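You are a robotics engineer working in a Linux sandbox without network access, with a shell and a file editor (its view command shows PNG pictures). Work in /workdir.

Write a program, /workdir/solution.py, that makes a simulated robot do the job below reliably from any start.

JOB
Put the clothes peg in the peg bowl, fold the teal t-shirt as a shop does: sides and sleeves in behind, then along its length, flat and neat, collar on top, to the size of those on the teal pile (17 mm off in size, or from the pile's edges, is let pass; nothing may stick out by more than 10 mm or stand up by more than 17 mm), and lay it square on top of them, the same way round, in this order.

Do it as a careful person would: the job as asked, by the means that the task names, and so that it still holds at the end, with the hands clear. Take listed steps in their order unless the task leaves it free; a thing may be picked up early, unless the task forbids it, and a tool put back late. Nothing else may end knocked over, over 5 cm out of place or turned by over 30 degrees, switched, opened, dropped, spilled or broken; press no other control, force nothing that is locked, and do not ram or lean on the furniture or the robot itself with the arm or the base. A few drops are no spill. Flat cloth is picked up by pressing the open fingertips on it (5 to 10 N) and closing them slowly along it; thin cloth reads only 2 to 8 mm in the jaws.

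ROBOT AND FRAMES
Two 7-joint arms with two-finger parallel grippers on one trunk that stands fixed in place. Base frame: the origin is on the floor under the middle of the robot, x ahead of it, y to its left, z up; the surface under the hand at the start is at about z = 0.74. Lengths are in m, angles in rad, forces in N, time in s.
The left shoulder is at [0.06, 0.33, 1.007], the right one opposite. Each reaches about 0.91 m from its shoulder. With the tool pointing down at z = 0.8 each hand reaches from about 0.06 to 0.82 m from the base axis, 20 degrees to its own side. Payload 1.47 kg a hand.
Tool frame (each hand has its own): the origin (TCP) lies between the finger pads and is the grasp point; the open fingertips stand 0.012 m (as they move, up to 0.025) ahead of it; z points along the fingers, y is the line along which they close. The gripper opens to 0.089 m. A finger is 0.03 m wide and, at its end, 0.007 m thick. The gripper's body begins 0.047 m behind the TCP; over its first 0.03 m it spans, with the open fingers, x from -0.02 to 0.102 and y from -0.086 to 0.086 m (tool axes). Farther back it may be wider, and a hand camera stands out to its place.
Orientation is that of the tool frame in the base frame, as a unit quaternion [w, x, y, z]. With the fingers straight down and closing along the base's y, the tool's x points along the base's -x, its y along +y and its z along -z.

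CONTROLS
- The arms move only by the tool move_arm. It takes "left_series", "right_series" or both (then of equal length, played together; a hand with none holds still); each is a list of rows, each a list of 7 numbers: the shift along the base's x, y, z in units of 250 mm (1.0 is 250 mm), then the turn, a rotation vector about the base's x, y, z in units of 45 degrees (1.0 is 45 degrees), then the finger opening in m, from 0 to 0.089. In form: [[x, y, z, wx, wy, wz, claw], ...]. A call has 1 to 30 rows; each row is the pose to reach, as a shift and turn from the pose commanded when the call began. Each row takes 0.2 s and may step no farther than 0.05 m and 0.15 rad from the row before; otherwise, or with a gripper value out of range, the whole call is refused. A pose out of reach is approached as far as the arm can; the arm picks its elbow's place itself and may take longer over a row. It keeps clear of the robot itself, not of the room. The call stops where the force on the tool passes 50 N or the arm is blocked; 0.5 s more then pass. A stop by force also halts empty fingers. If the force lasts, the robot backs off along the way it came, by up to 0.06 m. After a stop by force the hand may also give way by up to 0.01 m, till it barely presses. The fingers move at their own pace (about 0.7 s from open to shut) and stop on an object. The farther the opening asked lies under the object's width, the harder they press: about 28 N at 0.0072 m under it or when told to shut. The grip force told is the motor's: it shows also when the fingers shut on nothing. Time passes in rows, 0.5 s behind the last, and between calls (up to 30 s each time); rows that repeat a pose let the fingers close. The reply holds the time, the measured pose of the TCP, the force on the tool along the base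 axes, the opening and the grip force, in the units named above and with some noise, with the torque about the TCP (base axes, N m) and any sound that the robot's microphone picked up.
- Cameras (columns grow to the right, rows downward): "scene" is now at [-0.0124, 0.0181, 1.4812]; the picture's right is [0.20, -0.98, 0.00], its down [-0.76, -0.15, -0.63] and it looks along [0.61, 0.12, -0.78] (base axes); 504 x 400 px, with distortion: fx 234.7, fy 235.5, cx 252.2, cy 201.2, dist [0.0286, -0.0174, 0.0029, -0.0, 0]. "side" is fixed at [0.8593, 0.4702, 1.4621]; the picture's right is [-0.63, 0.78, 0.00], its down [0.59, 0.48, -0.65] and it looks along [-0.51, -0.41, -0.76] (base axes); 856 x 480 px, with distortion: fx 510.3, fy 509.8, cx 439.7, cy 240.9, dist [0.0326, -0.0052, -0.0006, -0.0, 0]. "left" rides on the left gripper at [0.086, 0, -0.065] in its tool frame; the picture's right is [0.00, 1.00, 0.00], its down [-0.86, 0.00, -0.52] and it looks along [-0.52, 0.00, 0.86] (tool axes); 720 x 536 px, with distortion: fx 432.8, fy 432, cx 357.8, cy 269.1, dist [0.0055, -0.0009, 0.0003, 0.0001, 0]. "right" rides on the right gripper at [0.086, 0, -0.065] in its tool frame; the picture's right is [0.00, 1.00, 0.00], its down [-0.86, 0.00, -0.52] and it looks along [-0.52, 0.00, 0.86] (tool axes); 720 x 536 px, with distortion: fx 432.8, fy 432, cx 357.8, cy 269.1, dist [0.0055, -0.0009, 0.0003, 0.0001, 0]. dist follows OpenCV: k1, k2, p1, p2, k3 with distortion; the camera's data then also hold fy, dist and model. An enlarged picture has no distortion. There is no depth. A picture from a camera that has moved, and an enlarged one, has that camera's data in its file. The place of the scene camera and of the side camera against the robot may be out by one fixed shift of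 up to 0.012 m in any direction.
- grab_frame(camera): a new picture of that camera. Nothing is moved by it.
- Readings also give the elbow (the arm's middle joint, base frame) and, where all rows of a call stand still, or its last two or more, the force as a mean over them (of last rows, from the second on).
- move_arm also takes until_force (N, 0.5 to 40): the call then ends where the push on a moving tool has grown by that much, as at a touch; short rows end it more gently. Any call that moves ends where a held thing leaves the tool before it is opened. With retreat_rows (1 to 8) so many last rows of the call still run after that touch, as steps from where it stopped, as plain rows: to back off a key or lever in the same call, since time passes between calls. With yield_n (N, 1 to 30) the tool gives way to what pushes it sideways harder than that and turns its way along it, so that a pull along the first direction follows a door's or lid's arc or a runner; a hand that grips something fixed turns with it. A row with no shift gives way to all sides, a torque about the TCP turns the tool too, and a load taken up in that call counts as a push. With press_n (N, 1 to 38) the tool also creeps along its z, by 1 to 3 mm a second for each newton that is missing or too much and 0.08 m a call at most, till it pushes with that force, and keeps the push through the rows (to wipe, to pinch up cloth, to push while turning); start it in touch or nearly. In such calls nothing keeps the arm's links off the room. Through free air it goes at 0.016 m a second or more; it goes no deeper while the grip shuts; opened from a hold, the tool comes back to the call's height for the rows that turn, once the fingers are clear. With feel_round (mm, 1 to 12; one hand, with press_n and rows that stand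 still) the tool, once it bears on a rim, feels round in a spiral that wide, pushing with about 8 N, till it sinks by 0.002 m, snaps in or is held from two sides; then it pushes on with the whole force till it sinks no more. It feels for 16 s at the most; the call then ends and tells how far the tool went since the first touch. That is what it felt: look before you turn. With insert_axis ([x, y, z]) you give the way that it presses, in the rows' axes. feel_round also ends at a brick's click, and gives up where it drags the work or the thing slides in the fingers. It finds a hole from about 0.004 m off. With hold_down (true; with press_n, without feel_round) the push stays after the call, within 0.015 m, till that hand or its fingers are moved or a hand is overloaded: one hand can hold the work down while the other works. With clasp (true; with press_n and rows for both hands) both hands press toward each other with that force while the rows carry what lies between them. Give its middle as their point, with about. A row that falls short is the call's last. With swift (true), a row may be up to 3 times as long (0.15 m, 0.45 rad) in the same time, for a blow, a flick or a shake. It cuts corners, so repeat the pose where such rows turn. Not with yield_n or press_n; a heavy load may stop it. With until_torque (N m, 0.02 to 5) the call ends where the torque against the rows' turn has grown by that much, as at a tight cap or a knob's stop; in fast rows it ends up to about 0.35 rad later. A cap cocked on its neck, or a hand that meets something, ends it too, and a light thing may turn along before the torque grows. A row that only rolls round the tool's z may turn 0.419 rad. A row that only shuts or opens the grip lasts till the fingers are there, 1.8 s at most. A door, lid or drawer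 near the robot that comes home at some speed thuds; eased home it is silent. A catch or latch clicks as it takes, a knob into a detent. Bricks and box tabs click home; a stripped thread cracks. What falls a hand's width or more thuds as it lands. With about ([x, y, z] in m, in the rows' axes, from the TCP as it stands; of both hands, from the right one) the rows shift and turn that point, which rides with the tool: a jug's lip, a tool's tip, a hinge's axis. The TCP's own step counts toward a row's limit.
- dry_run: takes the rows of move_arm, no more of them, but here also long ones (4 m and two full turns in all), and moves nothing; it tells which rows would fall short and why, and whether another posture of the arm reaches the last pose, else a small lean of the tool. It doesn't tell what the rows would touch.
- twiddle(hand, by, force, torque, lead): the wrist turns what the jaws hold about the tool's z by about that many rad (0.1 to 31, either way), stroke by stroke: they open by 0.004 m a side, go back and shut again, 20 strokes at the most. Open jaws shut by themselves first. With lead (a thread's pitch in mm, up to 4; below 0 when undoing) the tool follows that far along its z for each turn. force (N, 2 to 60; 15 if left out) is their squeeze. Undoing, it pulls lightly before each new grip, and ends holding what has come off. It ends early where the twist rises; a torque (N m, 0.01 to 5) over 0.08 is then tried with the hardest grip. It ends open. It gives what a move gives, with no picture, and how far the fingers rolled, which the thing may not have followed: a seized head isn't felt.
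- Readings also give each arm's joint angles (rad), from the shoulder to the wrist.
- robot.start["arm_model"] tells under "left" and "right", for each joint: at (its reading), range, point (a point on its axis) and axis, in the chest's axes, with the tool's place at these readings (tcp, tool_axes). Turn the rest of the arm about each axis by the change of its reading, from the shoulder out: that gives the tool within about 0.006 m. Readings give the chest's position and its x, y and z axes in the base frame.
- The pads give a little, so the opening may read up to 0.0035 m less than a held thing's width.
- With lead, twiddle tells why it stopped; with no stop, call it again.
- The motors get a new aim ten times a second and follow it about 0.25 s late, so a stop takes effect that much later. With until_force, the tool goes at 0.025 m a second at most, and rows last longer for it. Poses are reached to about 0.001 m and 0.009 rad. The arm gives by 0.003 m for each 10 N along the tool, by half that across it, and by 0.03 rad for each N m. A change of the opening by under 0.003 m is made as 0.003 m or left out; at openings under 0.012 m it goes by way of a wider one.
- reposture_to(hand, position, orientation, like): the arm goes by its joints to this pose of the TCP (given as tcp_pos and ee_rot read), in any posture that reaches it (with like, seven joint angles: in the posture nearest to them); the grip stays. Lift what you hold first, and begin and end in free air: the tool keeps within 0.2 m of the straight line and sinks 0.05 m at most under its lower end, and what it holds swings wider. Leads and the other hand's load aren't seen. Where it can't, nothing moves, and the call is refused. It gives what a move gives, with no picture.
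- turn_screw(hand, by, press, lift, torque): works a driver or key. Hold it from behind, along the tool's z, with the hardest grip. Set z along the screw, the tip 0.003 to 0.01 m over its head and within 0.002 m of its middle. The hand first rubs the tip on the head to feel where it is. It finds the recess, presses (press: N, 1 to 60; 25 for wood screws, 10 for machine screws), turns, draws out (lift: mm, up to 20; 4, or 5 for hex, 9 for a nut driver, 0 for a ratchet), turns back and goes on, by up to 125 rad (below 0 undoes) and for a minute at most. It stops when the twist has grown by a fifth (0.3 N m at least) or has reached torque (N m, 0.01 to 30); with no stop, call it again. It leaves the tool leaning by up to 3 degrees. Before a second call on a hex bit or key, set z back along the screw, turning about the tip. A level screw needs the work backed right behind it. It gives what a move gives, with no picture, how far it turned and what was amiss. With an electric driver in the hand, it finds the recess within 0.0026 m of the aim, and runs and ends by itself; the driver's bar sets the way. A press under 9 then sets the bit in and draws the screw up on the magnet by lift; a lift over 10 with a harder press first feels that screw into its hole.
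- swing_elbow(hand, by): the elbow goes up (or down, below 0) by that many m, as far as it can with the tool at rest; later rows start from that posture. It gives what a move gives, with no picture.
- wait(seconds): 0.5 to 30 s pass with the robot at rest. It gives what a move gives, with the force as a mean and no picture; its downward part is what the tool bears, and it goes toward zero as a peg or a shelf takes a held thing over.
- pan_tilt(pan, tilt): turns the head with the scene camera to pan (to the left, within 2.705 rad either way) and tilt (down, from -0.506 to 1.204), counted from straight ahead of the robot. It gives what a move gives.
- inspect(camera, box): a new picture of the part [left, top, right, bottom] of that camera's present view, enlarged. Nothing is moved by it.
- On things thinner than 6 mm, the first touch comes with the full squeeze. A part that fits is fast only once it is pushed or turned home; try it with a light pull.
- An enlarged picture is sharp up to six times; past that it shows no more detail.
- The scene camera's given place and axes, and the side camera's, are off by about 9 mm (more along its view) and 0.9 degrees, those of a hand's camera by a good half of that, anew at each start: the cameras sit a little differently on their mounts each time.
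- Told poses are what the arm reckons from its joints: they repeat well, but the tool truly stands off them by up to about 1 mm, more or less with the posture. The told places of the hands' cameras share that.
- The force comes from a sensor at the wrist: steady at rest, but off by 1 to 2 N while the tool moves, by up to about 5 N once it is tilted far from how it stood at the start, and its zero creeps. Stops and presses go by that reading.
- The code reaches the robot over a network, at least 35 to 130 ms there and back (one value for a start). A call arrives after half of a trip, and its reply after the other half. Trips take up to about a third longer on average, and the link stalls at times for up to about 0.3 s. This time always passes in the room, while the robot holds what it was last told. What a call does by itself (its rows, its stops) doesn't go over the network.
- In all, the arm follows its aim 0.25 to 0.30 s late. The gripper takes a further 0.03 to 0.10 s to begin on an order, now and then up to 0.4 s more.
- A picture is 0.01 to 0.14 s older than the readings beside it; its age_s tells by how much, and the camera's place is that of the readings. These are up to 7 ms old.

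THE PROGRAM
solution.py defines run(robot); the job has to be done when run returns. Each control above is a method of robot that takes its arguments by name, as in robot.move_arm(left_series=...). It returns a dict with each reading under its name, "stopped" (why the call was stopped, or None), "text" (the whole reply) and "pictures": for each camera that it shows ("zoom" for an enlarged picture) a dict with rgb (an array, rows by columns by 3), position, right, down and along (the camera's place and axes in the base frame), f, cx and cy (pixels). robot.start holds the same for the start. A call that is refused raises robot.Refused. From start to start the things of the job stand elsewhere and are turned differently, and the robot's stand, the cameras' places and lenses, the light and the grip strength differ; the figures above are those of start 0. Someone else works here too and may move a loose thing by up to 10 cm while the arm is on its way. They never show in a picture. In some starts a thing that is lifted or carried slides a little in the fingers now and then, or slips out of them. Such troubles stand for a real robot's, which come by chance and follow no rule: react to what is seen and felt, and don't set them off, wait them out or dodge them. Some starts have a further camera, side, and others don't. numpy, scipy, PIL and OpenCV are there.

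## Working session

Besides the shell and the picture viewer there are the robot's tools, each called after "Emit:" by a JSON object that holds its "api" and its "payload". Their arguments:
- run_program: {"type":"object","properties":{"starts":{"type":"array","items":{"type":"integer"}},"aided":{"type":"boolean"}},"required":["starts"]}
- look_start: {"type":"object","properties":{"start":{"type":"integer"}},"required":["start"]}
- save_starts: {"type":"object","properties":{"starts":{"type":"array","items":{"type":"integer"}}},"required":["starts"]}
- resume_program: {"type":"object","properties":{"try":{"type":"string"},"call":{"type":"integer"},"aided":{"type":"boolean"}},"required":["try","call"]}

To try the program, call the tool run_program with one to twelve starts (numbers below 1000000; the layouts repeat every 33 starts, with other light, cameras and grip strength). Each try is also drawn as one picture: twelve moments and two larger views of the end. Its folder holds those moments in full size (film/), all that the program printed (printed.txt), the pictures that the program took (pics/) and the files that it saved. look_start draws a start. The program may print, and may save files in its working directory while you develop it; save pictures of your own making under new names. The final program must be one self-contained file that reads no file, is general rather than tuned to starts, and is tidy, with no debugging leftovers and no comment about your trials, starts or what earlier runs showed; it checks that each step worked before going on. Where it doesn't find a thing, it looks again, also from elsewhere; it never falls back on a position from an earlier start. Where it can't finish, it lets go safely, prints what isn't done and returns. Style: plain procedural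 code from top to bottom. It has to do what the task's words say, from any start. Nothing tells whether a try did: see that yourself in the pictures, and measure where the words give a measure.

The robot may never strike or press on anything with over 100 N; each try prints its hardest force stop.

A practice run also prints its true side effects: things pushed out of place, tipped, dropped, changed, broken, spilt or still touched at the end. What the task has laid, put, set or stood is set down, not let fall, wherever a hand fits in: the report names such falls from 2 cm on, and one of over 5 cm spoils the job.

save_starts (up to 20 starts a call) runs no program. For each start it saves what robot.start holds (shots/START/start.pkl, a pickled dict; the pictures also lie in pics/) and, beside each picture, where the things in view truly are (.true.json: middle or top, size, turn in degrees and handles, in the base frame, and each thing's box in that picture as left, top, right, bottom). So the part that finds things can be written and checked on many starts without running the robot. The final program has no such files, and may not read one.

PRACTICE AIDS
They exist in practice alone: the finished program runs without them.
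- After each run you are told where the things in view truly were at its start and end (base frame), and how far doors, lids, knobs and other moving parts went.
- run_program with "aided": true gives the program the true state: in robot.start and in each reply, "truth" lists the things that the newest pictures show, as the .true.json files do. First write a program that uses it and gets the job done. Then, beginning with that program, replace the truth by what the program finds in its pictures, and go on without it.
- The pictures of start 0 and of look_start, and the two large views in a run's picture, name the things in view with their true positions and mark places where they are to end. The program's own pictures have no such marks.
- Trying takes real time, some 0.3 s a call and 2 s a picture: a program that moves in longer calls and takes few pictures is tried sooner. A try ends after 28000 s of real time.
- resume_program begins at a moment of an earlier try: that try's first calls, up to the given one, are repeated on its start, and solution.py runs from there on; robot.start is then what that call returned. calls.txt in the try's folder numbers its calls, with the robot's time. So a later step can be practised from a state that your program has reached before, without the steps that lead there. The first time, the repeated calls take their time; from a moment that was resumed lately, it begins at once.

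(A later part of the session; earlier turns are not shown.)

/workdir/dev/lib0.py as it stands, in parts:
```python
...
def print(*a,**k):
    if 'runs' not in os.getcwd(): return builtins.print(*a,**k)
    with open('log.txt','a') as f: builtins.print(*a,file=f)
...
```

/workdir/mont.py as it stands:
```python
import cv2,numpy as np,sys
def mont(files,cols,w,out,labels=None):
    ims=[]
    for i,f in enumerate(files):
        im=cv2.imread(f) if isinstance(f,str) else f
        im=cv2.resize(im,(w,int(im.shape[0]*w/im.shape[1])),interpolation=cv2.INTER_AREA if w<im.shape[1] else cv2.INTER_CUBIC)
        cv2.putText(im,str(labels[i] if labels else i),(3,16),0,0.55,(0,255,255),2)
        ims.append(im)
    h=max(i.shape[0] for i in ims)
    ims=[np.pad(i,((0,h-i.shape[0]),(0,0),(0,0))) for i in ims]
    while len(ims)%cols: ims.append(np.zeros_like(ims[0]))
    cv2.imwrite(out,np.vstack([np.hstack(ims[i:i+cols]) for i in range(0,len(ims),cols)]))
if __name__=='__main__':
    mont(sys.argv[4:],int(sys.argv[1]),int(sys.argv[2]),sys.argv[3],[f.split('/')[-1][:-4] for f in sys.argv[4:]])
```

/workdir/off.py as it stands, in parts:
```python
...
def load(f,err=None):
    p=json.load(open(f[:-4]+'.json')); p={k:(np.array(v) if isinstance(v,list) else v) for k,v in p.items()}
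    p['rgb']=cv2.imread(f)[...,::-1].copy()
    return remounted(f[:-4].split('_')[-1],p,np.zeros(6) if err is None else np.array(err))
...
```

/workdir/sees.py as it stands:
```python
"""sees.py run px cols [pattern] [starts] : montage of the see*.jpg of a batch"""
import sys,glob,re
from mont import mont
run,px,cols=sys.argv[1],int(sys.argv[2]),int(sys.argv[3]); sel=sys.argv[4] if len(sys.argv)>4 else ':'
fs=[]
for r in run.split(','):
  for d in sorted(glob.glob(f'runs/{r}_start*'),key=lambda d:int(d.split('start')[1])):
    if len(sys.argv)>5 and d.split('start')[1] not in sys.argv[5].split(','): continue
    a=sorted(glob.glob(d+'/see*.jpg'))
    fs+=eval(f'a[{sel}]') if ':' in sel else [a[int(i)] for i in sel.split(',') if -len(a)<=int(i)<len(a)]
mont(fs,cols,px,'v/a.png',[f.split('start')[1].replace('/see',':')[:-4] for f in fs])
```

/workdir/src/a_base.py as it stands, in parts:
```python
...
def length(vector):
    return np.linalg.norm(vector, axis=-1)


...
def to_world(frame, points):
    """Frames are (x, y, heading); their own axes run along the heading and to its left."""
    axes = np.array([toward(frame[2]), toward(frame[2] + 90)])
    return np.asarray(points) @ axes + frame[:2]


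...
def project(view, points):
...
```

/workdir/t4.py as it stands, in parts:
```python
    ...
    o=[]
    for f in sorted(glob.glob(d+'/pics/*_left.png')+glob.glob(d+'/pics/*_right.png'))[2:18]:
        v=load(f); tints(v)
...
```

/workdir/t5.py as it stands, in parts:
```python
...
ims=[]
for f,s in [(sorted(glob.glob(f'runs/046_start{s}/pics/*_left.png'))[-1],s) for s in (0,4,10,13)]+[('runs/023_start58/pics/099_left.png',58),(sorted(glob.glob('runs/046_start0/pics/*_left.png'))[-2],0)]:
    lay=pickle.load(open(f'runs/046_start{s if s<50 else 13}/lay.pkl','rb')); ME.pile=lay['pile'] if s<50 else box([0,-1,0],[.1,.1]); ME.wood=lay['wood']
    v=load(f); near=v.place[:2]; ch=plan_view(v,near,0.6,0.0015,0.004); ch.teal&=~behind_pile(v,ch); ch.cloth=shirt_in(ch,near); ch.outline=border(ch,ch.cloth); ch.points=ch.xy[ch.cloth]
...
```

```bash
cd /workdir
for s in 0 3 4 7 10 13 17 26; do echo == $s; grep -E "spread |!!|SLIP|REFUS" runs/047_start$s/log.txt | cut -c1-200; done; python3 sees.py 047 240 8 ":8"
```

```text
== 0
  [74] spread [0.788, 0.199, -172.488] 0.0851 False 0 0
  [173] spread [0.738, 0.491, -108.178] 0.0119 True 0 1
[874s sim 251.6] !! move_arm l [0.963, 0.334, 1.19] F[-0.6, -3.2, 1.8] w0.0038 | r [0.784, 0.016, 1.19] F[0.7, 2.4, -0.6] w0.0029 ['left hand out of reach, approached as far as the arm can: row 11 (ro
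  [274] spread [0.74, 0.504, -110.044] 0.0005 True 0 1
  [380] spread [0.498, 0.133, 42.092] 0.0045 False 0 1
[1408s sim 409.6] !! move_arm l [0.939, 0.33, 1.24] F[-0.2, -2.3, 1.3] w0.0038 | r [0.859, 0.075, 1.24] F[-0.7, 2.7, -0.5] w0.0029 ['right hand out of reach, approached as far as the arm can: row 10 (
  [430] spread [0.449, 0.329, -9.249] 0.0027 False 1 1
[1570s sim 459.9] !! move_arm l [0.94, 0.335, 1.24] F[-0.4, -1.5, 2.2] w0.0035 | r [0.861, 0.07, 1.24] F[-0.7, 1.7, 0.0] w0.0029 ['right hand out of reach, approached as far as the arm can: row 12 (ro
  [482] spread [0.438, 0.319, -10.365] 0.0026 False 2 1
[1911s sim 604.2] !! move_arm l [0.818, 0.189, 0.787] F[0.5, -0.3, -2.0] w0.0026 | r [0.796, 0.091, 0.793] F[-0.1, 0.0, 0.4] w0.0032 ['stops so far: 1, the hardest at 50 N', 'stopped in row 21 (right 
REFUSED reposture_to it found no way there; nothing moved
== 3
  [77] spread [0.666, 0.299, -140.166] 0.0837 False 0 0
[536s sim 161.8] !! move_arm l [0.468, 0.634, 0.766] F[0.0, -0.6, 0.2] w0.0027 | r [0.357, 0.363, 0.777] F[0.5, 0.2, -0.6] w0.0023 ['right hand out of reach, approached as far as the arm can: row 22 (
[547s sim 164.9] !! move_arm l [0.441, 0.657, 0.832] F[0.3, -0.1, 0.3] w0.0296 | r [0.328, 0.36, 0.861] F[0.2, -0.2, -0.1] w0.0304 ['left hand out of reach, approached as far as the arm can: row 6 (ro
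  [176] spread [0.407, 0.231, 49.915] 0.0221 False 0 1
[756s sim 219.6] !! move_arm l [0.418, 0.626, 0.756] F[0.3, -1.2, 1.0] w0.0027 | r [0.339, 0.35, 0.765] F[0.0, -0.2, 0.1] w0.0023 ['right hand out of reach, approached as far as the arm can: row 24 (r
  [237] spread [0.364, 0.491, -12.475] 0.0049 False 1 1
[919s sim 274.8] !! move_arm l [0.415, 0.618, 0.757] F[0.5, -0.7, -0.1] w0.0039 | r [0.342, 0.36, 0.765] F[0.3, 0.1, -0.4] w0.0027 ['right hand out of reach, approached as far as the arm can: row 24 (
  [290] spread [0.332, 0.52, -23.051] 0.009 False 2 1
[1067s sim 325.2] !! move_arm l [0.435, 0.61, 0.765] F[0.3, -1.0, 0.4] w0.0031 | r [0.348, 0.358, 0.771] F[0.5, -0.1, -0.7] w0.0027 ['right hand out of reach, approached as far as the arm can: row 23 
[1074s sim 327.5] !! move_arm l [0.406, 0.633, 0.816] F[0.5, -0.1, 1.4] w0.0304 | r [0.321, 0.356, 0.828] F[-1.4, 0.0, -0.5] w0.03 ['stops so far: 1', 'stopped in row 7 (left hand): the arm was blocke
  [340] spread [0.324, 0.511, -19.211] 0.0135 False 3 1
[1494s sim 429.0] !! move_arm l [0.459, 0.663, 0.758] F[0.2, -0.9, -0.2] w0.0027 | r [0.333, 0.351, 0.765] F[0.3, 0.3, 0.2] w0.0023 ['right hand out of reach, approached as far as the arm can: row 24 
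[1500s sim 430.7] !! move_arm l [0.432, 0.686, 0.813] F[0.0, -0.3, 0.1] w0.0296 | r [0.309, 0.349, 0.807] F[0.2, -0.3, -0.3] w0.0296 ['right hand out of reach, approached as far as the arm can: row 5 
  [443] spread [0.594, 0.633, -102.815] 0.0083 True 0 1
[1859s sim 533.9] !! move_arm l [0.458, 0.663, 0.757] F[0.1, -0.9, 0.6] w0.0031 | r [0.335, 0.35, 0.765] F[0.2, 0.3, -0.3] w0.0031 ['right hand out of reach, approached as far as the arm can: row 24 (
[1866s sim 536.0] !! move_arm l [0.432, 0.687, 0.836] F[0.4, -0.5, 0.2] w0.03 | r [0.31, 0.349, 0.832] F[-0.3, -0.3, -0.6] w0.0304 ['right hand out of reach, approached as far as the arm can: row 6 (r
== 4
  [81] spread [0.654, 0.622, -78.155] 0.0956 False 0 0
  [175] spread [0.649, 0.573, -104.582] 0.006 True 0 1
  [290] spread [0.421, 0.212, 42.008] 0.0043 False 0 1
  [350] spread [0.391, 0.43, -22.726] 0.0005 False 1 1
== 7
  [77] spread [0.637, 0.485, -148.348] 0.0879 False 0 0
[561s sim 170.4] !! move_arm l [0.514, 0.664, 0.803] F[-0.1, 0.6, -0.1] w0.0297 | r [0.317, 0.361, 0.787] F[-0.3, 0.1, 0.1] w0.0297 ['right hand out of reach, approached as far as the arm can: row 5 (
  [181] spread [0.652, 0.589, -109.891] 0.0095 True 0 1
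[961s sim 272.2] !! move_arm l [0.522, 0.677, 0.781] F[0.0, 0.8, 0.6] w0.03 | r [0.317, 0.35, 0.773] F[-0.5, 0.2, 0.1] w0.03 ['right hand out of reach, approached as far as the arm can: row 4 (row 4: 
  [284] spread [0.364, 0.267, 31.109] 0.0188 False 0 1
[1083s sim 313.0] !! move_arm l [0.855, 0.447, 1.239] F[-1.7, -2.7, 0.0] w0.0039 | r [0.763, 0.22, 1.24] F[-0.1, 3.2, 0.2] w0.0033 ['right hand out of reach, approached as far as the arm can: row 8 (r
[1123s sim 320.4] !! move_arm l [0.421, 0.606, 0.749] F[0.1, -2.2, 4.7] w0.0036 | r [0.348, 0.369, 0.753] F[-0.3, 1.7, 0.1] w0.0033 ['right hand out of reach, approached as far as the arm can: row 28 
  [335] spread [0.351, 0.498, -15.681] 0.0072 False 1 1
[1250s sim 362.4] !! move_arm l [0.853, 0.448, 1.241] F[-2.0, -0.6, 0.7] w0.0039 | r [0.761, 0.223, 1.241] F[-1.5, 2.1, 0.6] w0.0045 ['right hand out of reach, approached as far as the arm can: row 8 
[1291s sim 370.2] !! move_arm l [0.423, 0.605, 0.75] F[1.4, -0.3, 5.1] w0.0036 | r [0.355, 0.367, 0.756] F[-0.9, 0.6, -0.2] w0.0039 ['right hand out of reach, approached as far as the arm can: row 28 
  [387] spread [0.341, 0.478, -11.035] 0.0094 False 2 1
[1462s sim 422.5] !! move_arm l [0.424, 0.611, 0.75] F[0.0, 0.0, 3.4] w0.0036 | r [0.355, 0.362, 0.756] F[-0.6, 0.4, 0.0] w0.0033 ['right hand out of reach, approached as far as the arm can: row 27 (r
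  [439] spread [0.328, 0.49, -13.904] 0.0137 False 3 1
[1869s sim 533.1] !! move_arm l [0.532, 0.689, 0.779] F[-0.3, 0.6, 0.4] w0.0297 | r [0.309, 0.339, 0.774] F[-0.3, 0.3, 0.1] w0.03 ['right hand out of reach, approached as far as the arm can: row 4 (ro
== 10
  [74] spread [0.738, 0.139, -181.807] 0.0861 False 0 0
  [184] spread [0.706, 0.505, -106.943] 0.0031 True 0 1
  [291] spread [0.415, 0.155, 33.796] 0.009 False 0 1
[1143s sim 327.0] !! move_arm l [0.491, 0.48, 0.751] F[-1.0, 0.6, 0.4] w0.0295 | r [0.4, 0.223, 0.757] F[0.0, 0.2, -1.9] w0.0295 ['stops so far: 1, the hardest at 50 N', 'stopped in row 2 (right hand)
  [338] spread [0.417, 0.354, -12.96] 0.0045 False 1 1
  [385] spread [0.402, 0.349, -13.47] 0.0036 False 2 1
== 13
  [78] spread [0.641, 0.142, -179.007] 0.0829 False 0 0
  [169] spread [0.363, 0.252, -21.287] 0.0184 True 0 1
  [278] spread [0.716, 0.143, 165.363] 0.0012 False 0 1
  [371] spread [0.368, 0.266, -18.452] 0.0158 False 0 1
  [418] spread [0.417, -0.048, 58.992] 0.0117 False 1 1
  [469] spread [0.288, 0.223, -8.892] 0.0144 False 2 1
== 17
  [77] spread [0.645, 0.206, -175.388] 0.086 False 0 0
[508s sim 157.7] !! move_arm l [0.524, 0.6, 0.748] F[-0.5, -1.0, 0.7] w0.0032 | r [0.346, 0.37, 0.752] F[0.6, 0.4, 0.4] w0.0032 ['right hand out of reach, approached as far as the arm can: row 25 (row
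[520s sim 160.6] !! move_arm l [0.504, 0.63, 0.827] F[-0.2, -0.4, 0.5] w0.03 | r [0.317, 0.369, 0.831] F[0.1, 0.2, -0.1] w0.03 ['right hand out of reach, approached as far as the arm can: row 6 (row 6
  [174] spread [0.643, 0.524, -121.189] 0.0223 True 0 1
[956s sim 271.1] !! move_arm l [0.552, 0.635, 0.748] F[-0.5, -1.4, 0.2] w0.0024 | r [0.31, 0.341, 0.75] F[0.8, 0.6, 0.5] w0.0032 ['right hand out of reach, approached as far as the arm can: row 25 (ro
  [289] spread [0.391, 0.244, 36.523] 0.005 False 0 1
  [347] spread [0.357, 0.471, -26.952] 0.004 False 1 1
  [401] spread [0.366, 0.489, -33.446] 0.0065 False 2 1
[1469s sim 440.2] !! move_arm l [0.422, 0.61, 0.805] F[0.1, 0.3, 0.3] w0.0297 | r [0.307, 0.338, 0.815] F[-0.9, 1.3, 3.1] w0.03 ['stops so far: 1', 'stopped in row 7 (left hand): the arm was blocked (
  [454] spread [0.364, 0.478, -32.036] 0.0042 False 3 1
[1807s sim 588.7] !! move_arm l [0.606, 0.304, 0.854] F[0.1, 0.3, -0.1] w0.0041 | r [0.556, 0.22, 0.857] F[0.3, 0.1, -0.3] w0.0049 ['right hand out of reach, approached as far as the arm can: row 10 (
[1814s sim 590.5] !! move_arm l [0.614, 0.301, 0.863] F[-0.2, -0.1, -0.2] w0.0348 | r [0.561, 0.216, 0.862] F[0.3, 0.3, -0.2] w0.0348 ['right hand out of reach, approached as far as the arm can: row 2
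== 26
  [74] spread [0.659, 0.172, -181.117] 0.0852 False 0 0
  [166] spread [0.659, 0.473, -120.12] 0.0185 True 0 1
```

View /workdir/v/a.png

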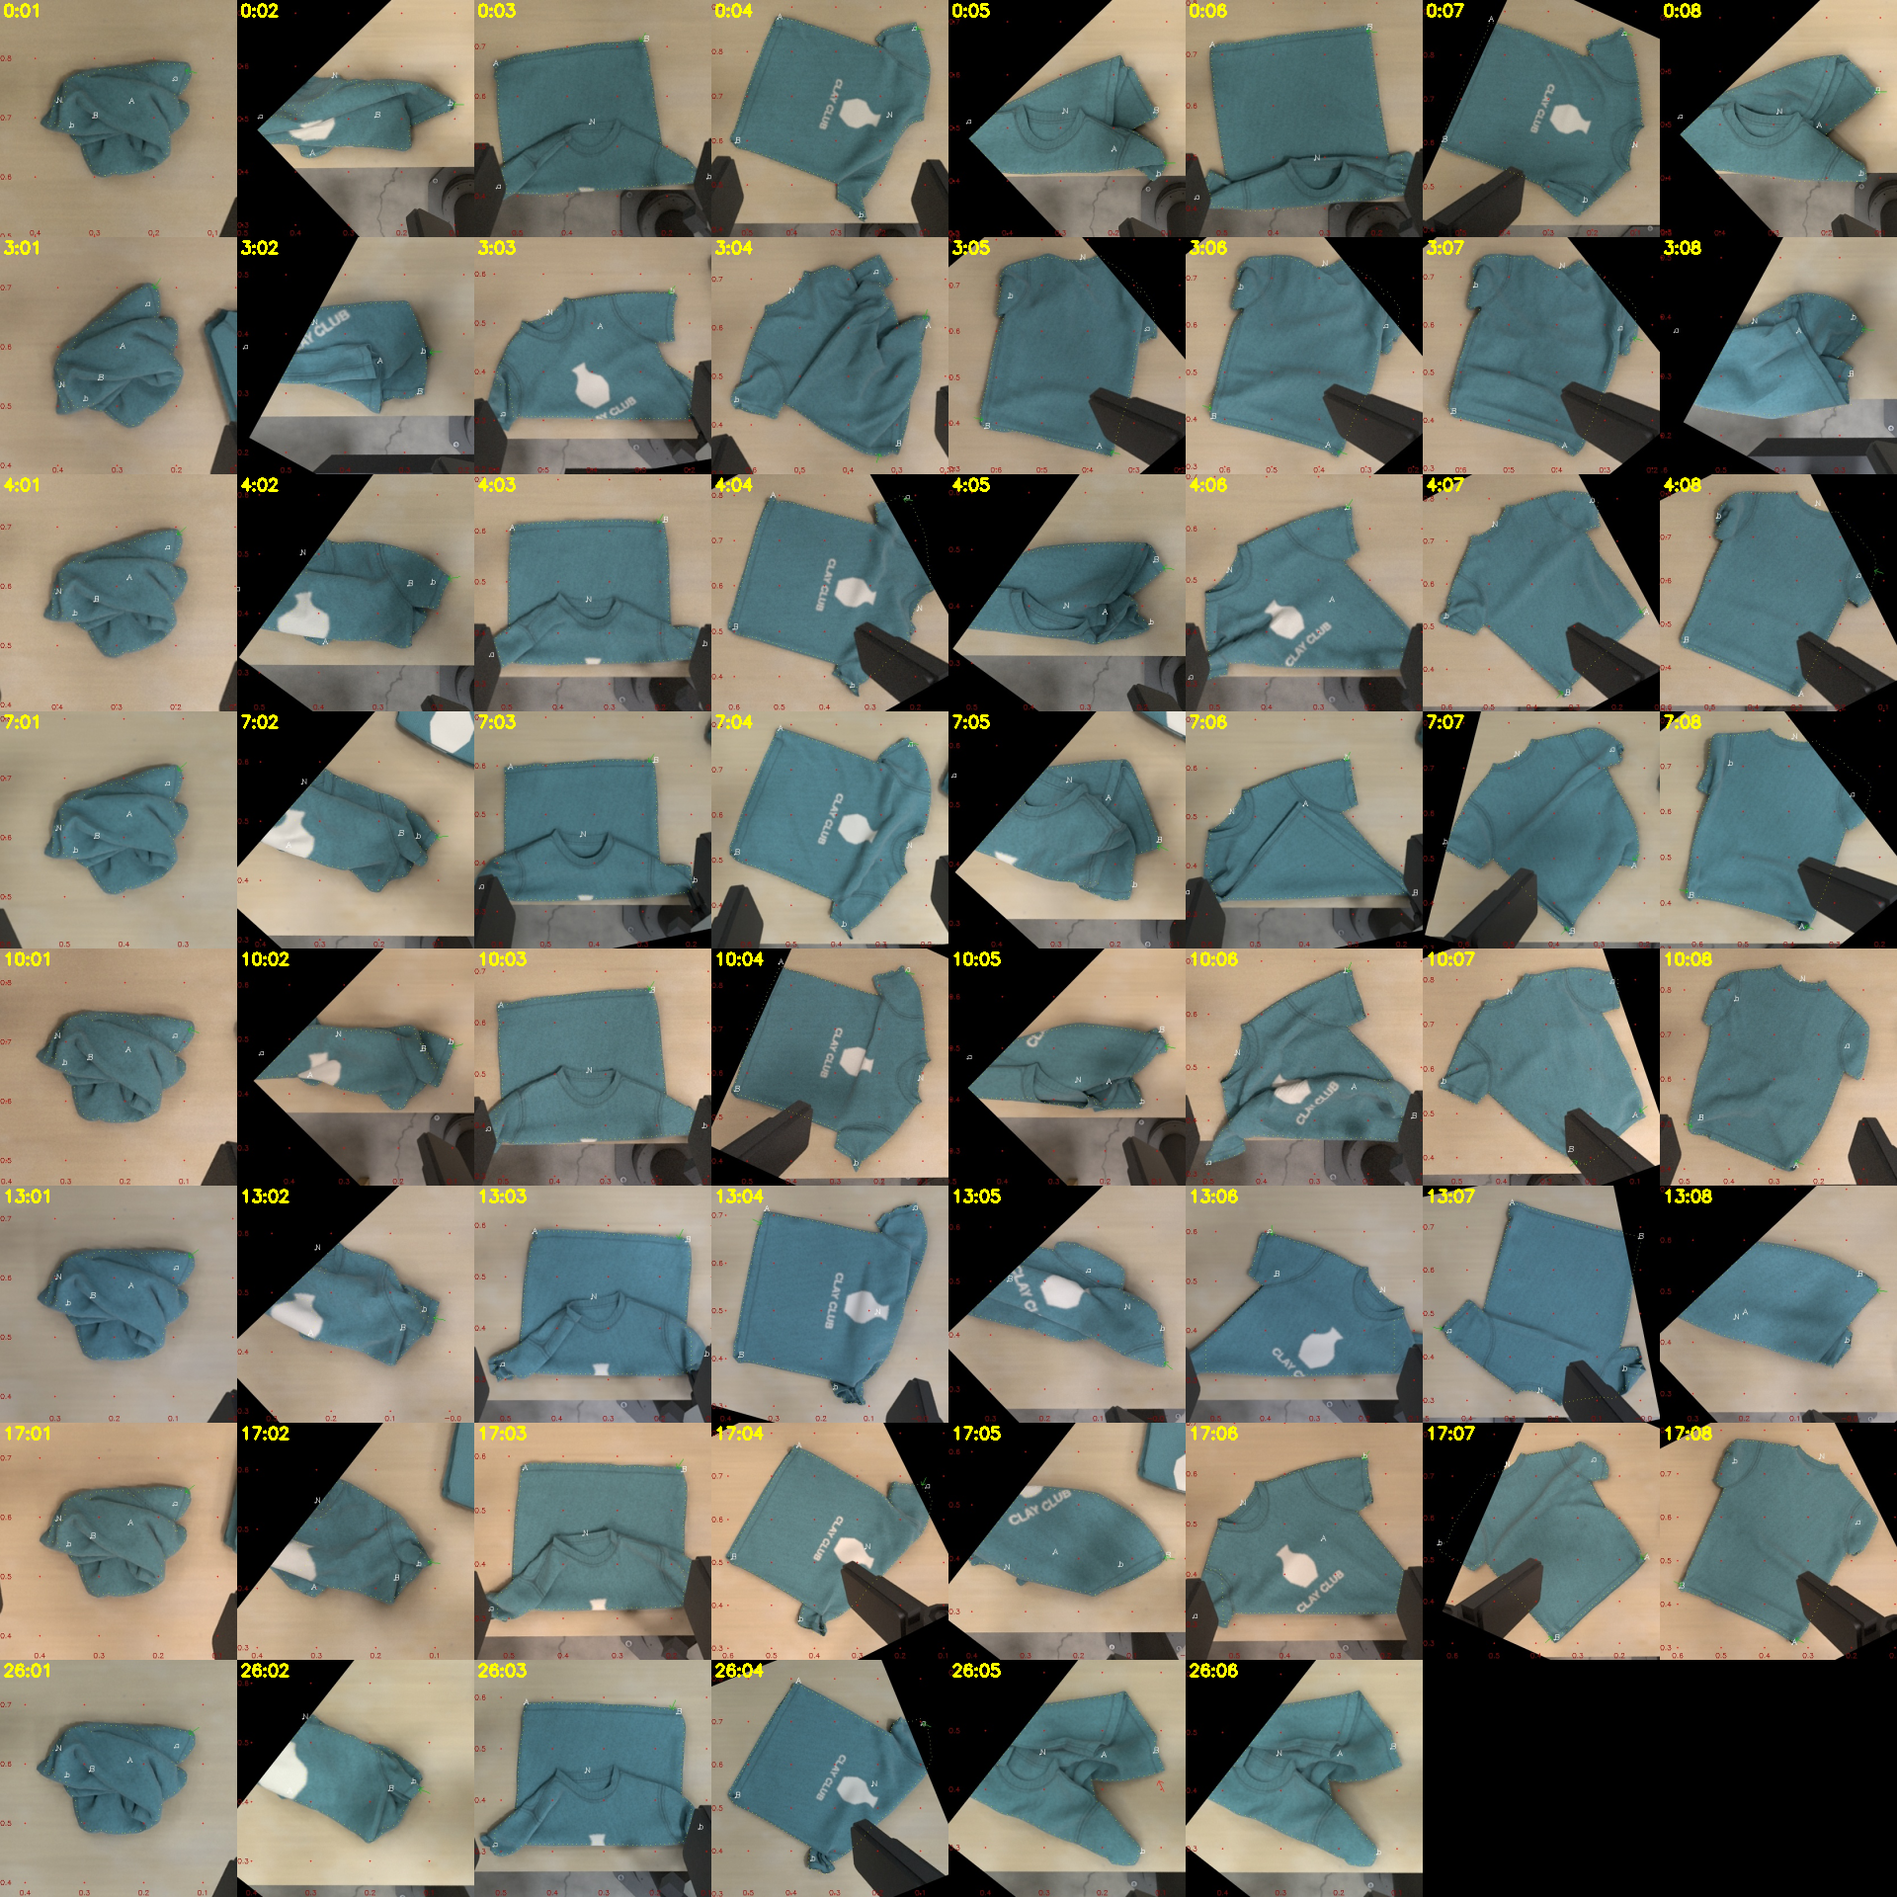

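```bash
cd /workdir && for s in 0 4 10 17; do echo == $s; sed -n '/^spread_shirt/,$p' runs/047_start$s/log.txt | grep -vE "^best_place|^   T " | cut -c1-135; done; python3 sees.py 047 270 7 "-14:" 0,4,10,17
```

```text
== 0
spread_shirt t=481.5 real=1623 
  pinch l [0.74, 0.053] 83 -> [0.743, 0.07, 0.746] F 4.2 w 0.0038
  [499] side -1 [0.115, 0.102, 0.09, 0.084, 0.078, 0.072]
  pinch l [0.443, 0.236] 260 -> [0.441, 0.22, 0.75] F 0.2 w 0.0013
  [514] side -1 [0.09, 0.087, 0.088, 0.085, 0.078, 0.072]
fold_side t=514.1 real=1702 
  pinch l [0.831, 0.416] -106 -> [0.828, 0.4, 0.749] F 4.1 w 0.0035
  [529] side 1 [0.159, 0.134, 0.12, 0.102, 0.087, 0.082]
  pinch l [0.491, 0.472] -100 -> [0.489, 0.454, 0.742] F 3.1 w 0.0029
  [543] side 1 [0.076, 0.086, 0.094, 0.097, 0.088, 0.082]
fold_side t=542.9 real=1770 
  [544] box [0.651, 0.286, -8.881] [0.431, 0.184] 0.8532
  [558] box [0.643, 0.184, -12.757] [0.425, 0.185] 0.8622
  [569] box [0.643, 0.182, -13.712] [0.424, 0.186] 0.8631
  [581] box [0.644, 0.182, -14.273] [0.427, 0.186] 0.8619
  pinch r [0.424, 0.186] -14 -> [0.45, 0.183, 0.748] F 5.8 w 0.0035
  pinch l [0.449, 0.283] -14 -> [0.475, 0.276, 0.748] F 9.2 w 0.0026
[1911s sim 604.2] !! move_arm l [0.818, 0.189, 0.787] F[0.5, -0.3, -2.0] w0.0026 | r [0.796, 0.091, 0.793] F[-0.1, 0.0, 0.4] w0.0032 ['
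REFUSED reposture_to it found no way there; nothing moved
  [615] box [0.749, 0.16, -15.564] [0.213, 0.191] 0.8565
fold_length t=614.6 real=1924 
  [635] box [0.562, 0.13, 148.083] [0.222, 0.193] 0.859
turn_round t=635.1 real=1986 
  pinch r [0.623, 0.018] 148 -> [0.602, 0.034, 0.753] F 8.3 w 0.0058
  pinch l [0.689, 0.123] 148 -> [0.666, 0.136, 0.753] F 7.8 w 0.0064
lay_on_pile t=673.5 real=2160 
MARK end t=683.8 real=2168 l[0.22, 0.6, 1.01] w0.0352 r[0.221, -0.6, 1.011] w0.0883
pile [0.711, -0.104, 21.327] [0.223, 0.185]
== 4
spread_shirt t=349.6 real=1187 
  pinch l [0.623, 0.121] 71 -> [0.629, 0.136, 0.745] F 4.7 w 0.0029
  [369] side -1 [0.118, 0.105, 0.094, 0.086, 0.081, 0.073]
  pinch l [0.38, 0.344] 247 -> [0.375, 0.33, 0.749] F 0.3 w 0.0023
  [385] side -1 [0.086, 0.088, 0.089, 0.087, 0.081, 0.072]
fold_side t=385.3 real=1265 
  pinch l [0.768, 0.477] -117 -> [0.762, 0.462, 0.746] F 4.2 w 0.0032
  [405] side 1 [0.139, 0.118, 0.105, 0.094, 0.086, 0.081]
  pinch l [0.457, 0.527] 67 -> [0.463, 0.542, 0.747] F 0.2 w 0.0023
  [419] side 1 [0.088, 0.095, 0.097, 0.094, 0.087, 0.082]
fold_side t=419.4 real=1345 
  [421] box [0.589, 0.35, -23.13] [0.425, 0.185] 0.894
  [435] box [0.556, 0.221, -19.263] [0.426, 0.191] 0.8726
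  pinch r [0.338, 0.245] -19 -> [0.362, 0.239, 0.748] F 6.4 w 0.0043
  pinch l [0.371, 0.339] -19 -> [0.396, 0.332, 0.748] F 7.1 w 0.002
  [468] box [0.659, 0.188, -17.538] [0.217, 0.194] 0.8629
fold_length t=468.5 real=1495 
  [490] box [0.48, 0.223, 139.701] [0.223, 0.194] 0.8673
  [502] box [0.481, 0.212, 143.942] [0.226, 0.195] 0.8544
turn_round t=502.0 real=1610 
  pinch r [0.536, 0.095] 144 -> [0.516, 0.113, 0.752] F 7.3 w 0.0075
  pinch l [0.609, 0.196] 144 -> [0.586, 0.211, 0.753] F 6.8 w 0.0061
lay_on_pile t=537.3 real=1772 
MARK end t=547.4 real=1779 l[0.22, 0.6, 1.01] w0.0351 r[0.221, -0.6, 1.01] w0.0887
pile [0.626, -0.034, 6.597] [0.215, 0.181]
== 10
spread_shirt t=384.8 real=1322 
  pinch l [0.687, 0.076] 80 -> [0.691, 0.092, 0.746] F 4.3 w 0.0032
  [401] side -1 [0.118, 0.115, 0.104, 0.093, 0.084, 0.075]
  pinch l [0.398, 0.241] 257 -> [0.395, 0.225, 0.751] F 0.5 w 0.0032
  [415] side -1 [0.095, 0.099, 0.103, 0.094, 0.085, 0.075]
  pinch l [0.412, 0.279] 257 -> [0.408, 0.262, 0.75] F 1.2 w 0.004
  [426] side -1 [0.08, 0.099, 0.102, 0.095, 0.085, 0.075]
  pinch l [0.418, 0.289] 257 -> [0.414, 0.273, 0.75] F 0.7 w 0.0035
fold_side t=435.3 real=1461 
  pinch l [0.798, 0.419] -110 -> [0.794, 0.403, 0.749] F 4.5 w 0.0032
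  [452] side 1 [0.134, 0.142, 0.121, 0.1, 0.083, 0.068]
  pinch l [0.462, 0.475] -103 -> [0.459, 0.459, 0.743] F 4.5 w 0.0032
  [467] side 1 [0.074, 0.1, 0.11, 0.099, 0.083, 0.069]
fold_side t=466.7 real=1535 
  [468] box [0.617, 0.3, -15.211] [0.424, 0.212] 0.7758
  [482] box [0.607, 0.197, -18.762] [0.417, 0.217] 0.7877
  pinch r [0.393, 0.217] -19 -> [0.418, 0.211, 0.747] F 7.7 w 0.0053
  pinch l [0.425, 0.311] -19 -> [0.45, 0.303, 0.747] F 9.9 w 0.0032
  [516] box [0.705, 0.163, -21.368] [0.222, 0.212] 0.7944
fold_length t=515.6 real=1673 
  [537] box [0.522, 0.128, 139.841] [0.229, 0.214] 0.8116
  [548] box [0.518, 0.12, 144.571] [0.229, 0.215] 0.8165
turn_round t=548.2 real=1788 
  pinch r [0.576, 0.003] 145 -> [0.554, 0.02, 0.751] F 7.3 w 0.0047
  pinch l [0.648, 0.104] 145 -> [0.625, 0.12, 0.753] F 5.9 w 0.0032
lay_on_pile t=584.5 real=1947 
MARK end t=593.3 real=1954 l[0.22, 0.6, 1.01] w0.0352 r[0.219, -0.6, 1.01] w0.0887
pile [0.662, -0.104, 18.627] [0.212, 0.176]
== 17
spread_shirt t=453.9 real=1483 
  pinch l [0.589, 0.138] 63 -> [0.598, 0.154, 0.745] F 4.4 w 0.0043
  [473] side -1 [0.14, 0.12, 0.107, 0.093, 0.08, 0.07]
  pinch l [0.317, 0.355] 238 -> [0.308, 0.341, 0.749] F -0.1 w 0.0032
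  [490] side -1 [0.077, 0.095, 0.097, 0.093, 0.081, 0.07]
fold_side t=489.9 real=1559 
  pinch l [0.762, 0.482] -126 -> [0.752, 0.468, 0.746] F 3.8 w 0.0035
  [512] side 1 [0.119, 0.101, 0.091, 0.083, 0.077, 0.068]
  pinch l [0.431, 0.534] 58 -> [0.439, 0.547, 0.75] F -0.1 w 0.0003
  [526] side 1 [0.124, 0.105, 0.093, 0.084, 0.077, 0.068]
  pinch l [0.436, 0.545] 58 -> [0.443, 0.559, 0.749] F 0.7 w 0.0027
  [543] side 1 [0.084, 0.09, 0.09, 0.087, 0.078, 0.069]
fold_side t=543.4 real=1686 
  [547] box [0.544, 0.358, -32.822] [0.434, 0.189] 0.8276
  [566] box [0.538, 0.286, -27.295] [0.409, 0.196] 0.8029
  pinch r [0.333, 0.335] -27 -> [0.356, 0.327, 0.747] F 7.0 w 0.0051
  pinch l [0.379, 0.424] -27 -> [0.403, 0.414, 0.747] F 9.5 w 0.0049
[1807s sim 588.7] !! move_arm l [0.606, 0.304, 0.854] F[0.1, 0.3, -0.1] w0.0041 | r [0.556, 0.22, 0.857] F[0.3, 0.1, -0.3] w0.0049 ['ri
[1814s sim 590.5] !! move_arm l [0.614, 0.301, 0.863] F[-0.2, -0.1, -0.2] w0.0348 | r [0.561, 0.216, 0.862] F[0.3, 0.3, -0.2] w0.0348 [
  [598] box [0.606, 0.253, -23.462] [0.258, 0.199] 0.8061
fold_length t=598.3 real=1821 
  [618] box [0.437, 0.24, 130.906] [0.259, 0.201] 0.817
  [630] box [0.43, 0.232, 135.623] [0.262, 0.198] 0.8278
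  [642] box [0.426, 0.233, 141.411] [0.261, 0.198] 0.8291
turn_round t=641.8 real=1958 
  pinch r [0.489, 0.103] 141 -> [0.469, 0.123, 0.752] F 7.5 w 0.0076
  pinch l [0.567, 0.2] 141 -> [0.546, 0.217, 0.753] F 6.5 w 0.0051
lay_on_pile t=679.4 real=2098 
MARK end t=689.6 real=2106 l[0.22, 0.6, 1.01] w0.0351 r[0.221, -0.6, 1.01] w0.0888
pile [0.623, -0.02, -13.186] [0.219, 0.181]
```

View /workdir/v/a.png

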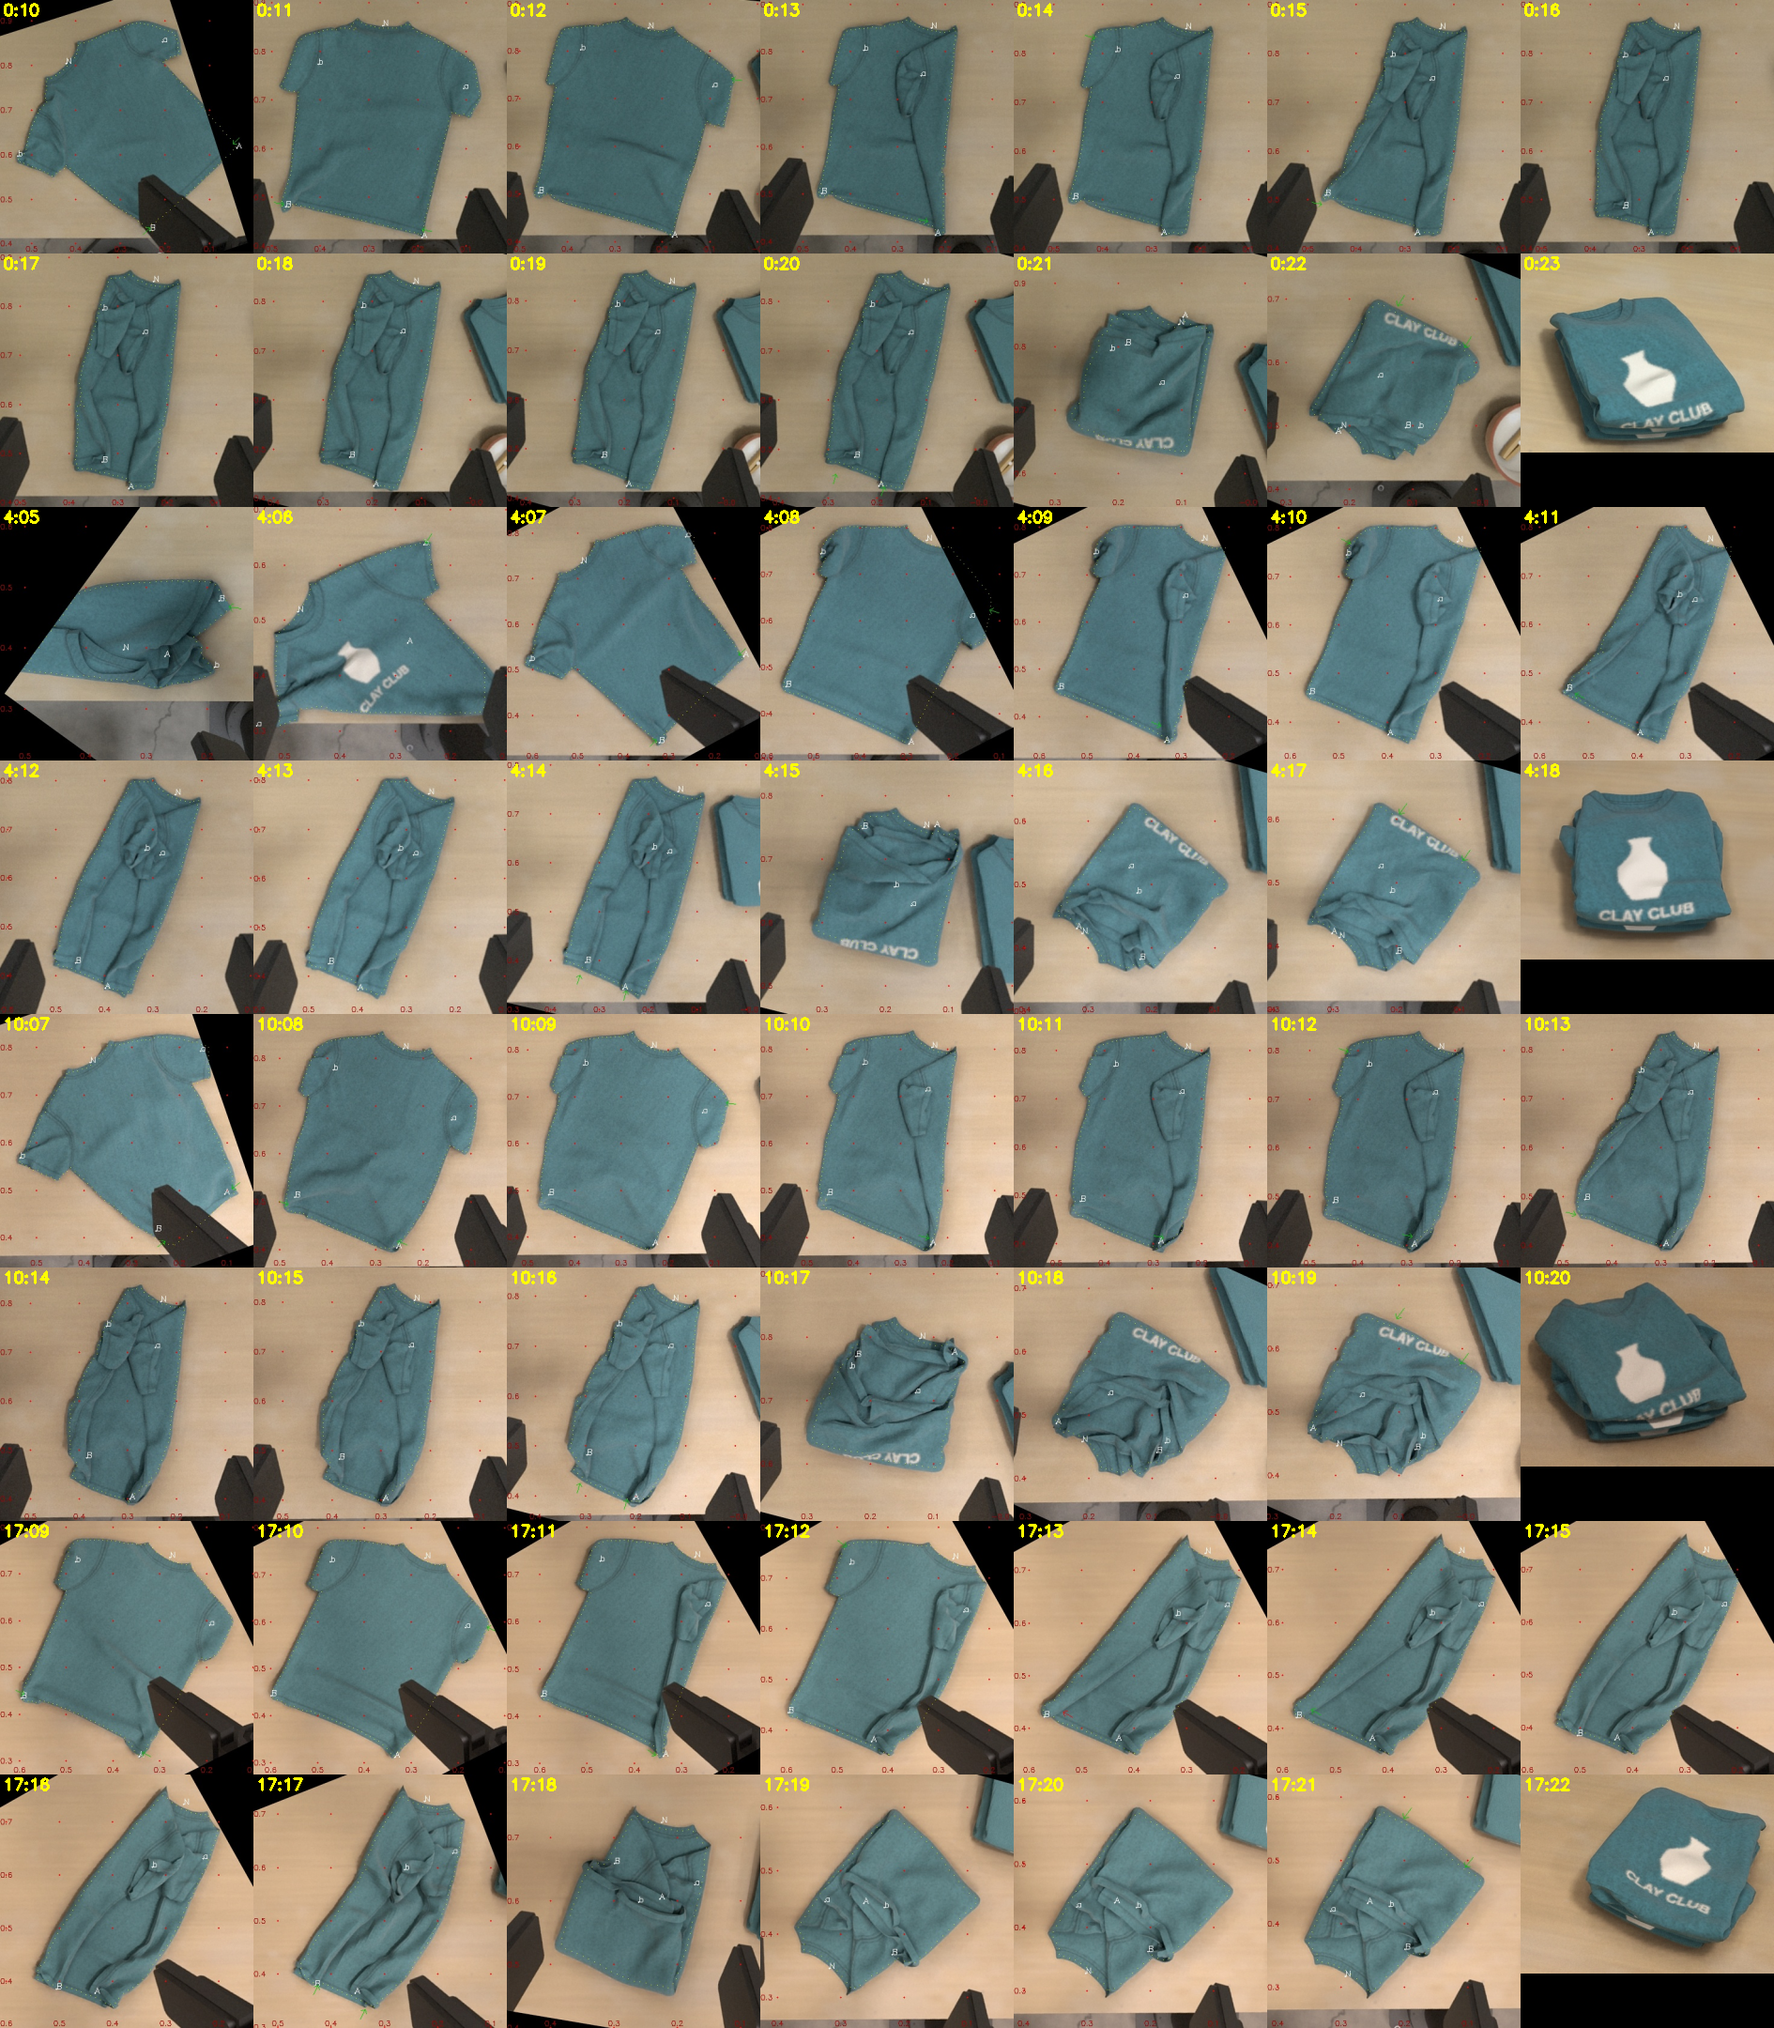

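```bash
cd /workdir && for s in 0 4 10 17; do echo == $s; grep -E "^   T " runs/047_start$s/log.txt | tail -3 | awk '{print $(NF-1), $NF}' | tr '\n' ';'; ls runs/047_start$s/film | tr '\n' ' '; done; python3 - <<'E'
import cv2,numpy as np
im=cv2.imread('/workdir/runs/047_start4/film.png'); print(im.shape)
H,W=im.shape[:2]
cv2.imwrite('/workdir/v/a.png',im[int(H*0.58):])
E
```

```text
== 0
0.88 0.764;0.28 0.788;0.29 0.822;00_0s.png 01_33s.png 02_62s.png 03_97s.png 04_140s.png 05_192s.png 06_267s.png 07_369s.png 08_478s.png 09_532s.png 10_629s.png 11_684s.png == 4
0.91 0.777;0.28 0.778;0.31 0.818;00_0s.png 01_20s.png 02_55s.png 03_78s.png 04_100s.png 05_146s.png 06_180s.png 07_256s.png 08_313s.png 09_382s.png 10_523s.png 11_548s.png == 10
0.85 0.772;0.29 0.784;0.33 0.815;00_0s.png 01_31s.png 02_51s.png 03_83s.png 04_126s.png 05_174s.png 06_217s.png 07_298s.png 08_382s.png 09_501s.png 10_559s.png 11_593s.png == 17
0.9 0.768;0.32 0.783;0.33 0.818;00_0s.png 01_32s.png 02_64s.png 03_88s.png 04_134s.png 05_191s.png 06_271s.png 07_359s.png 08_473s.png 09_555s.png 10_652s.png 11_690s.png (1000, 1280, 3)
```

View /workdir/v/a.png

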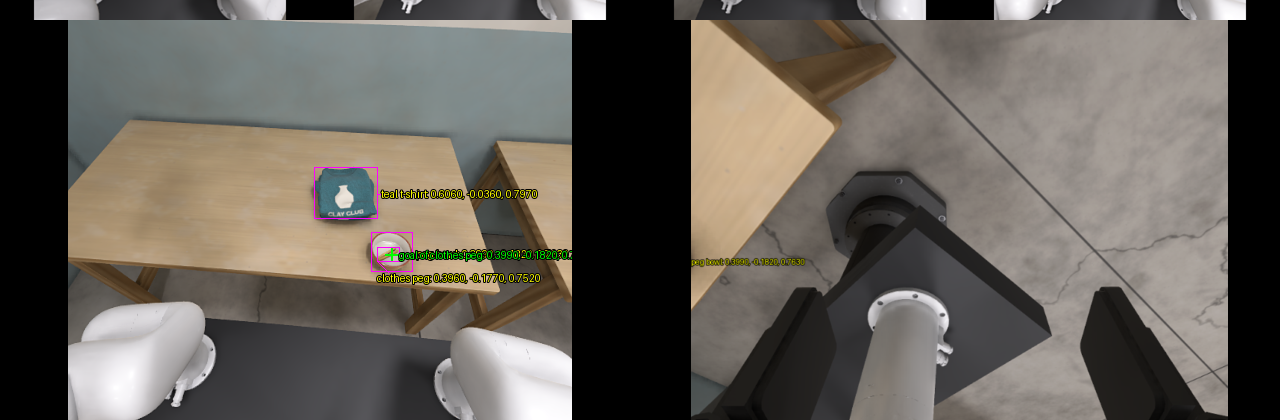

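```bash
cd /workdir && cat > fin.py <<'E'
"""fin.py run px cols [starts]: last hand picture in the pile's frame"""
from off import *
ims=[]; px=int(sys.argv[2])
for d in sorted(glob.glob(f'runs/{sys.argv[1]}_start*'),key=lambda d:int(d.split('start')[1])):
    s=d.split('start')[1]
    if len(sys.argv)>4 and s not in sys.argv[4].split(','): continue
    lay=pickle.load(open(d+'/lay.pkl','rb')); P=lay['pile']
    try: P=pickle.load(open(d+'/end.pkl','rb'))['pile']
    except Exception: pass
    fs=sorted(glob.glob(d+'/pics/*_left.png')+glob.glob(d+'/pics/*_right.png'))
    v=min((load(f,lay['mount'].get(f[:-4].split('_')[-1])) for f in fs[-1:]),key=lambda v:length(v.place[:2]-P.frame[:2]))
    g=np.linspace(0.16,-0.16,px); U,V=np.meshgrid(g,g,indexing='ij')
    uv=project(v,np.dstack([to_world(P.frame,np.stack([U,V],-1)),np.full(U.shape,0.797)])).astype(np.float32)
    im=cv2.remap(v.rgb[...,::-1].copy(),uv,None,cv2.INTER_CUBIC); im=np.uint8(255*(im/255.)**(1/1.3))
    f=lambda u,w:(int(round((0.16-w)/0.32*px)),int(round((0.16-u)/0.32*px)))
    for m,c in((0,(0,255,255)),(0.017,(0,0,255))):
        a,b=0.111+m,0.091+m
        for su in(1,-1):
            for sv in(1,-1): cv2.polylines(im,[np.array([f(su*(a-0.02),sv*b),f(su*a,sv*b),f(su*a,sv*(b-0.02))])],False,c,1)
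    cv2.putText(im,s,(3,18),0,0.6,(0,255,255),2); ims.append(im)
c=int(sys.argv[3]); ims+=[ims[0]*0]*(-len(ims)%c)
cv2.imwrite('v/a.png',np.vstack([np.hstack(ims[i:i+c]) for i in range(0,len(ims),c)]))
E
python3 fin.py 047 420 4 0,4,10,17
```

```text
(no output)
```

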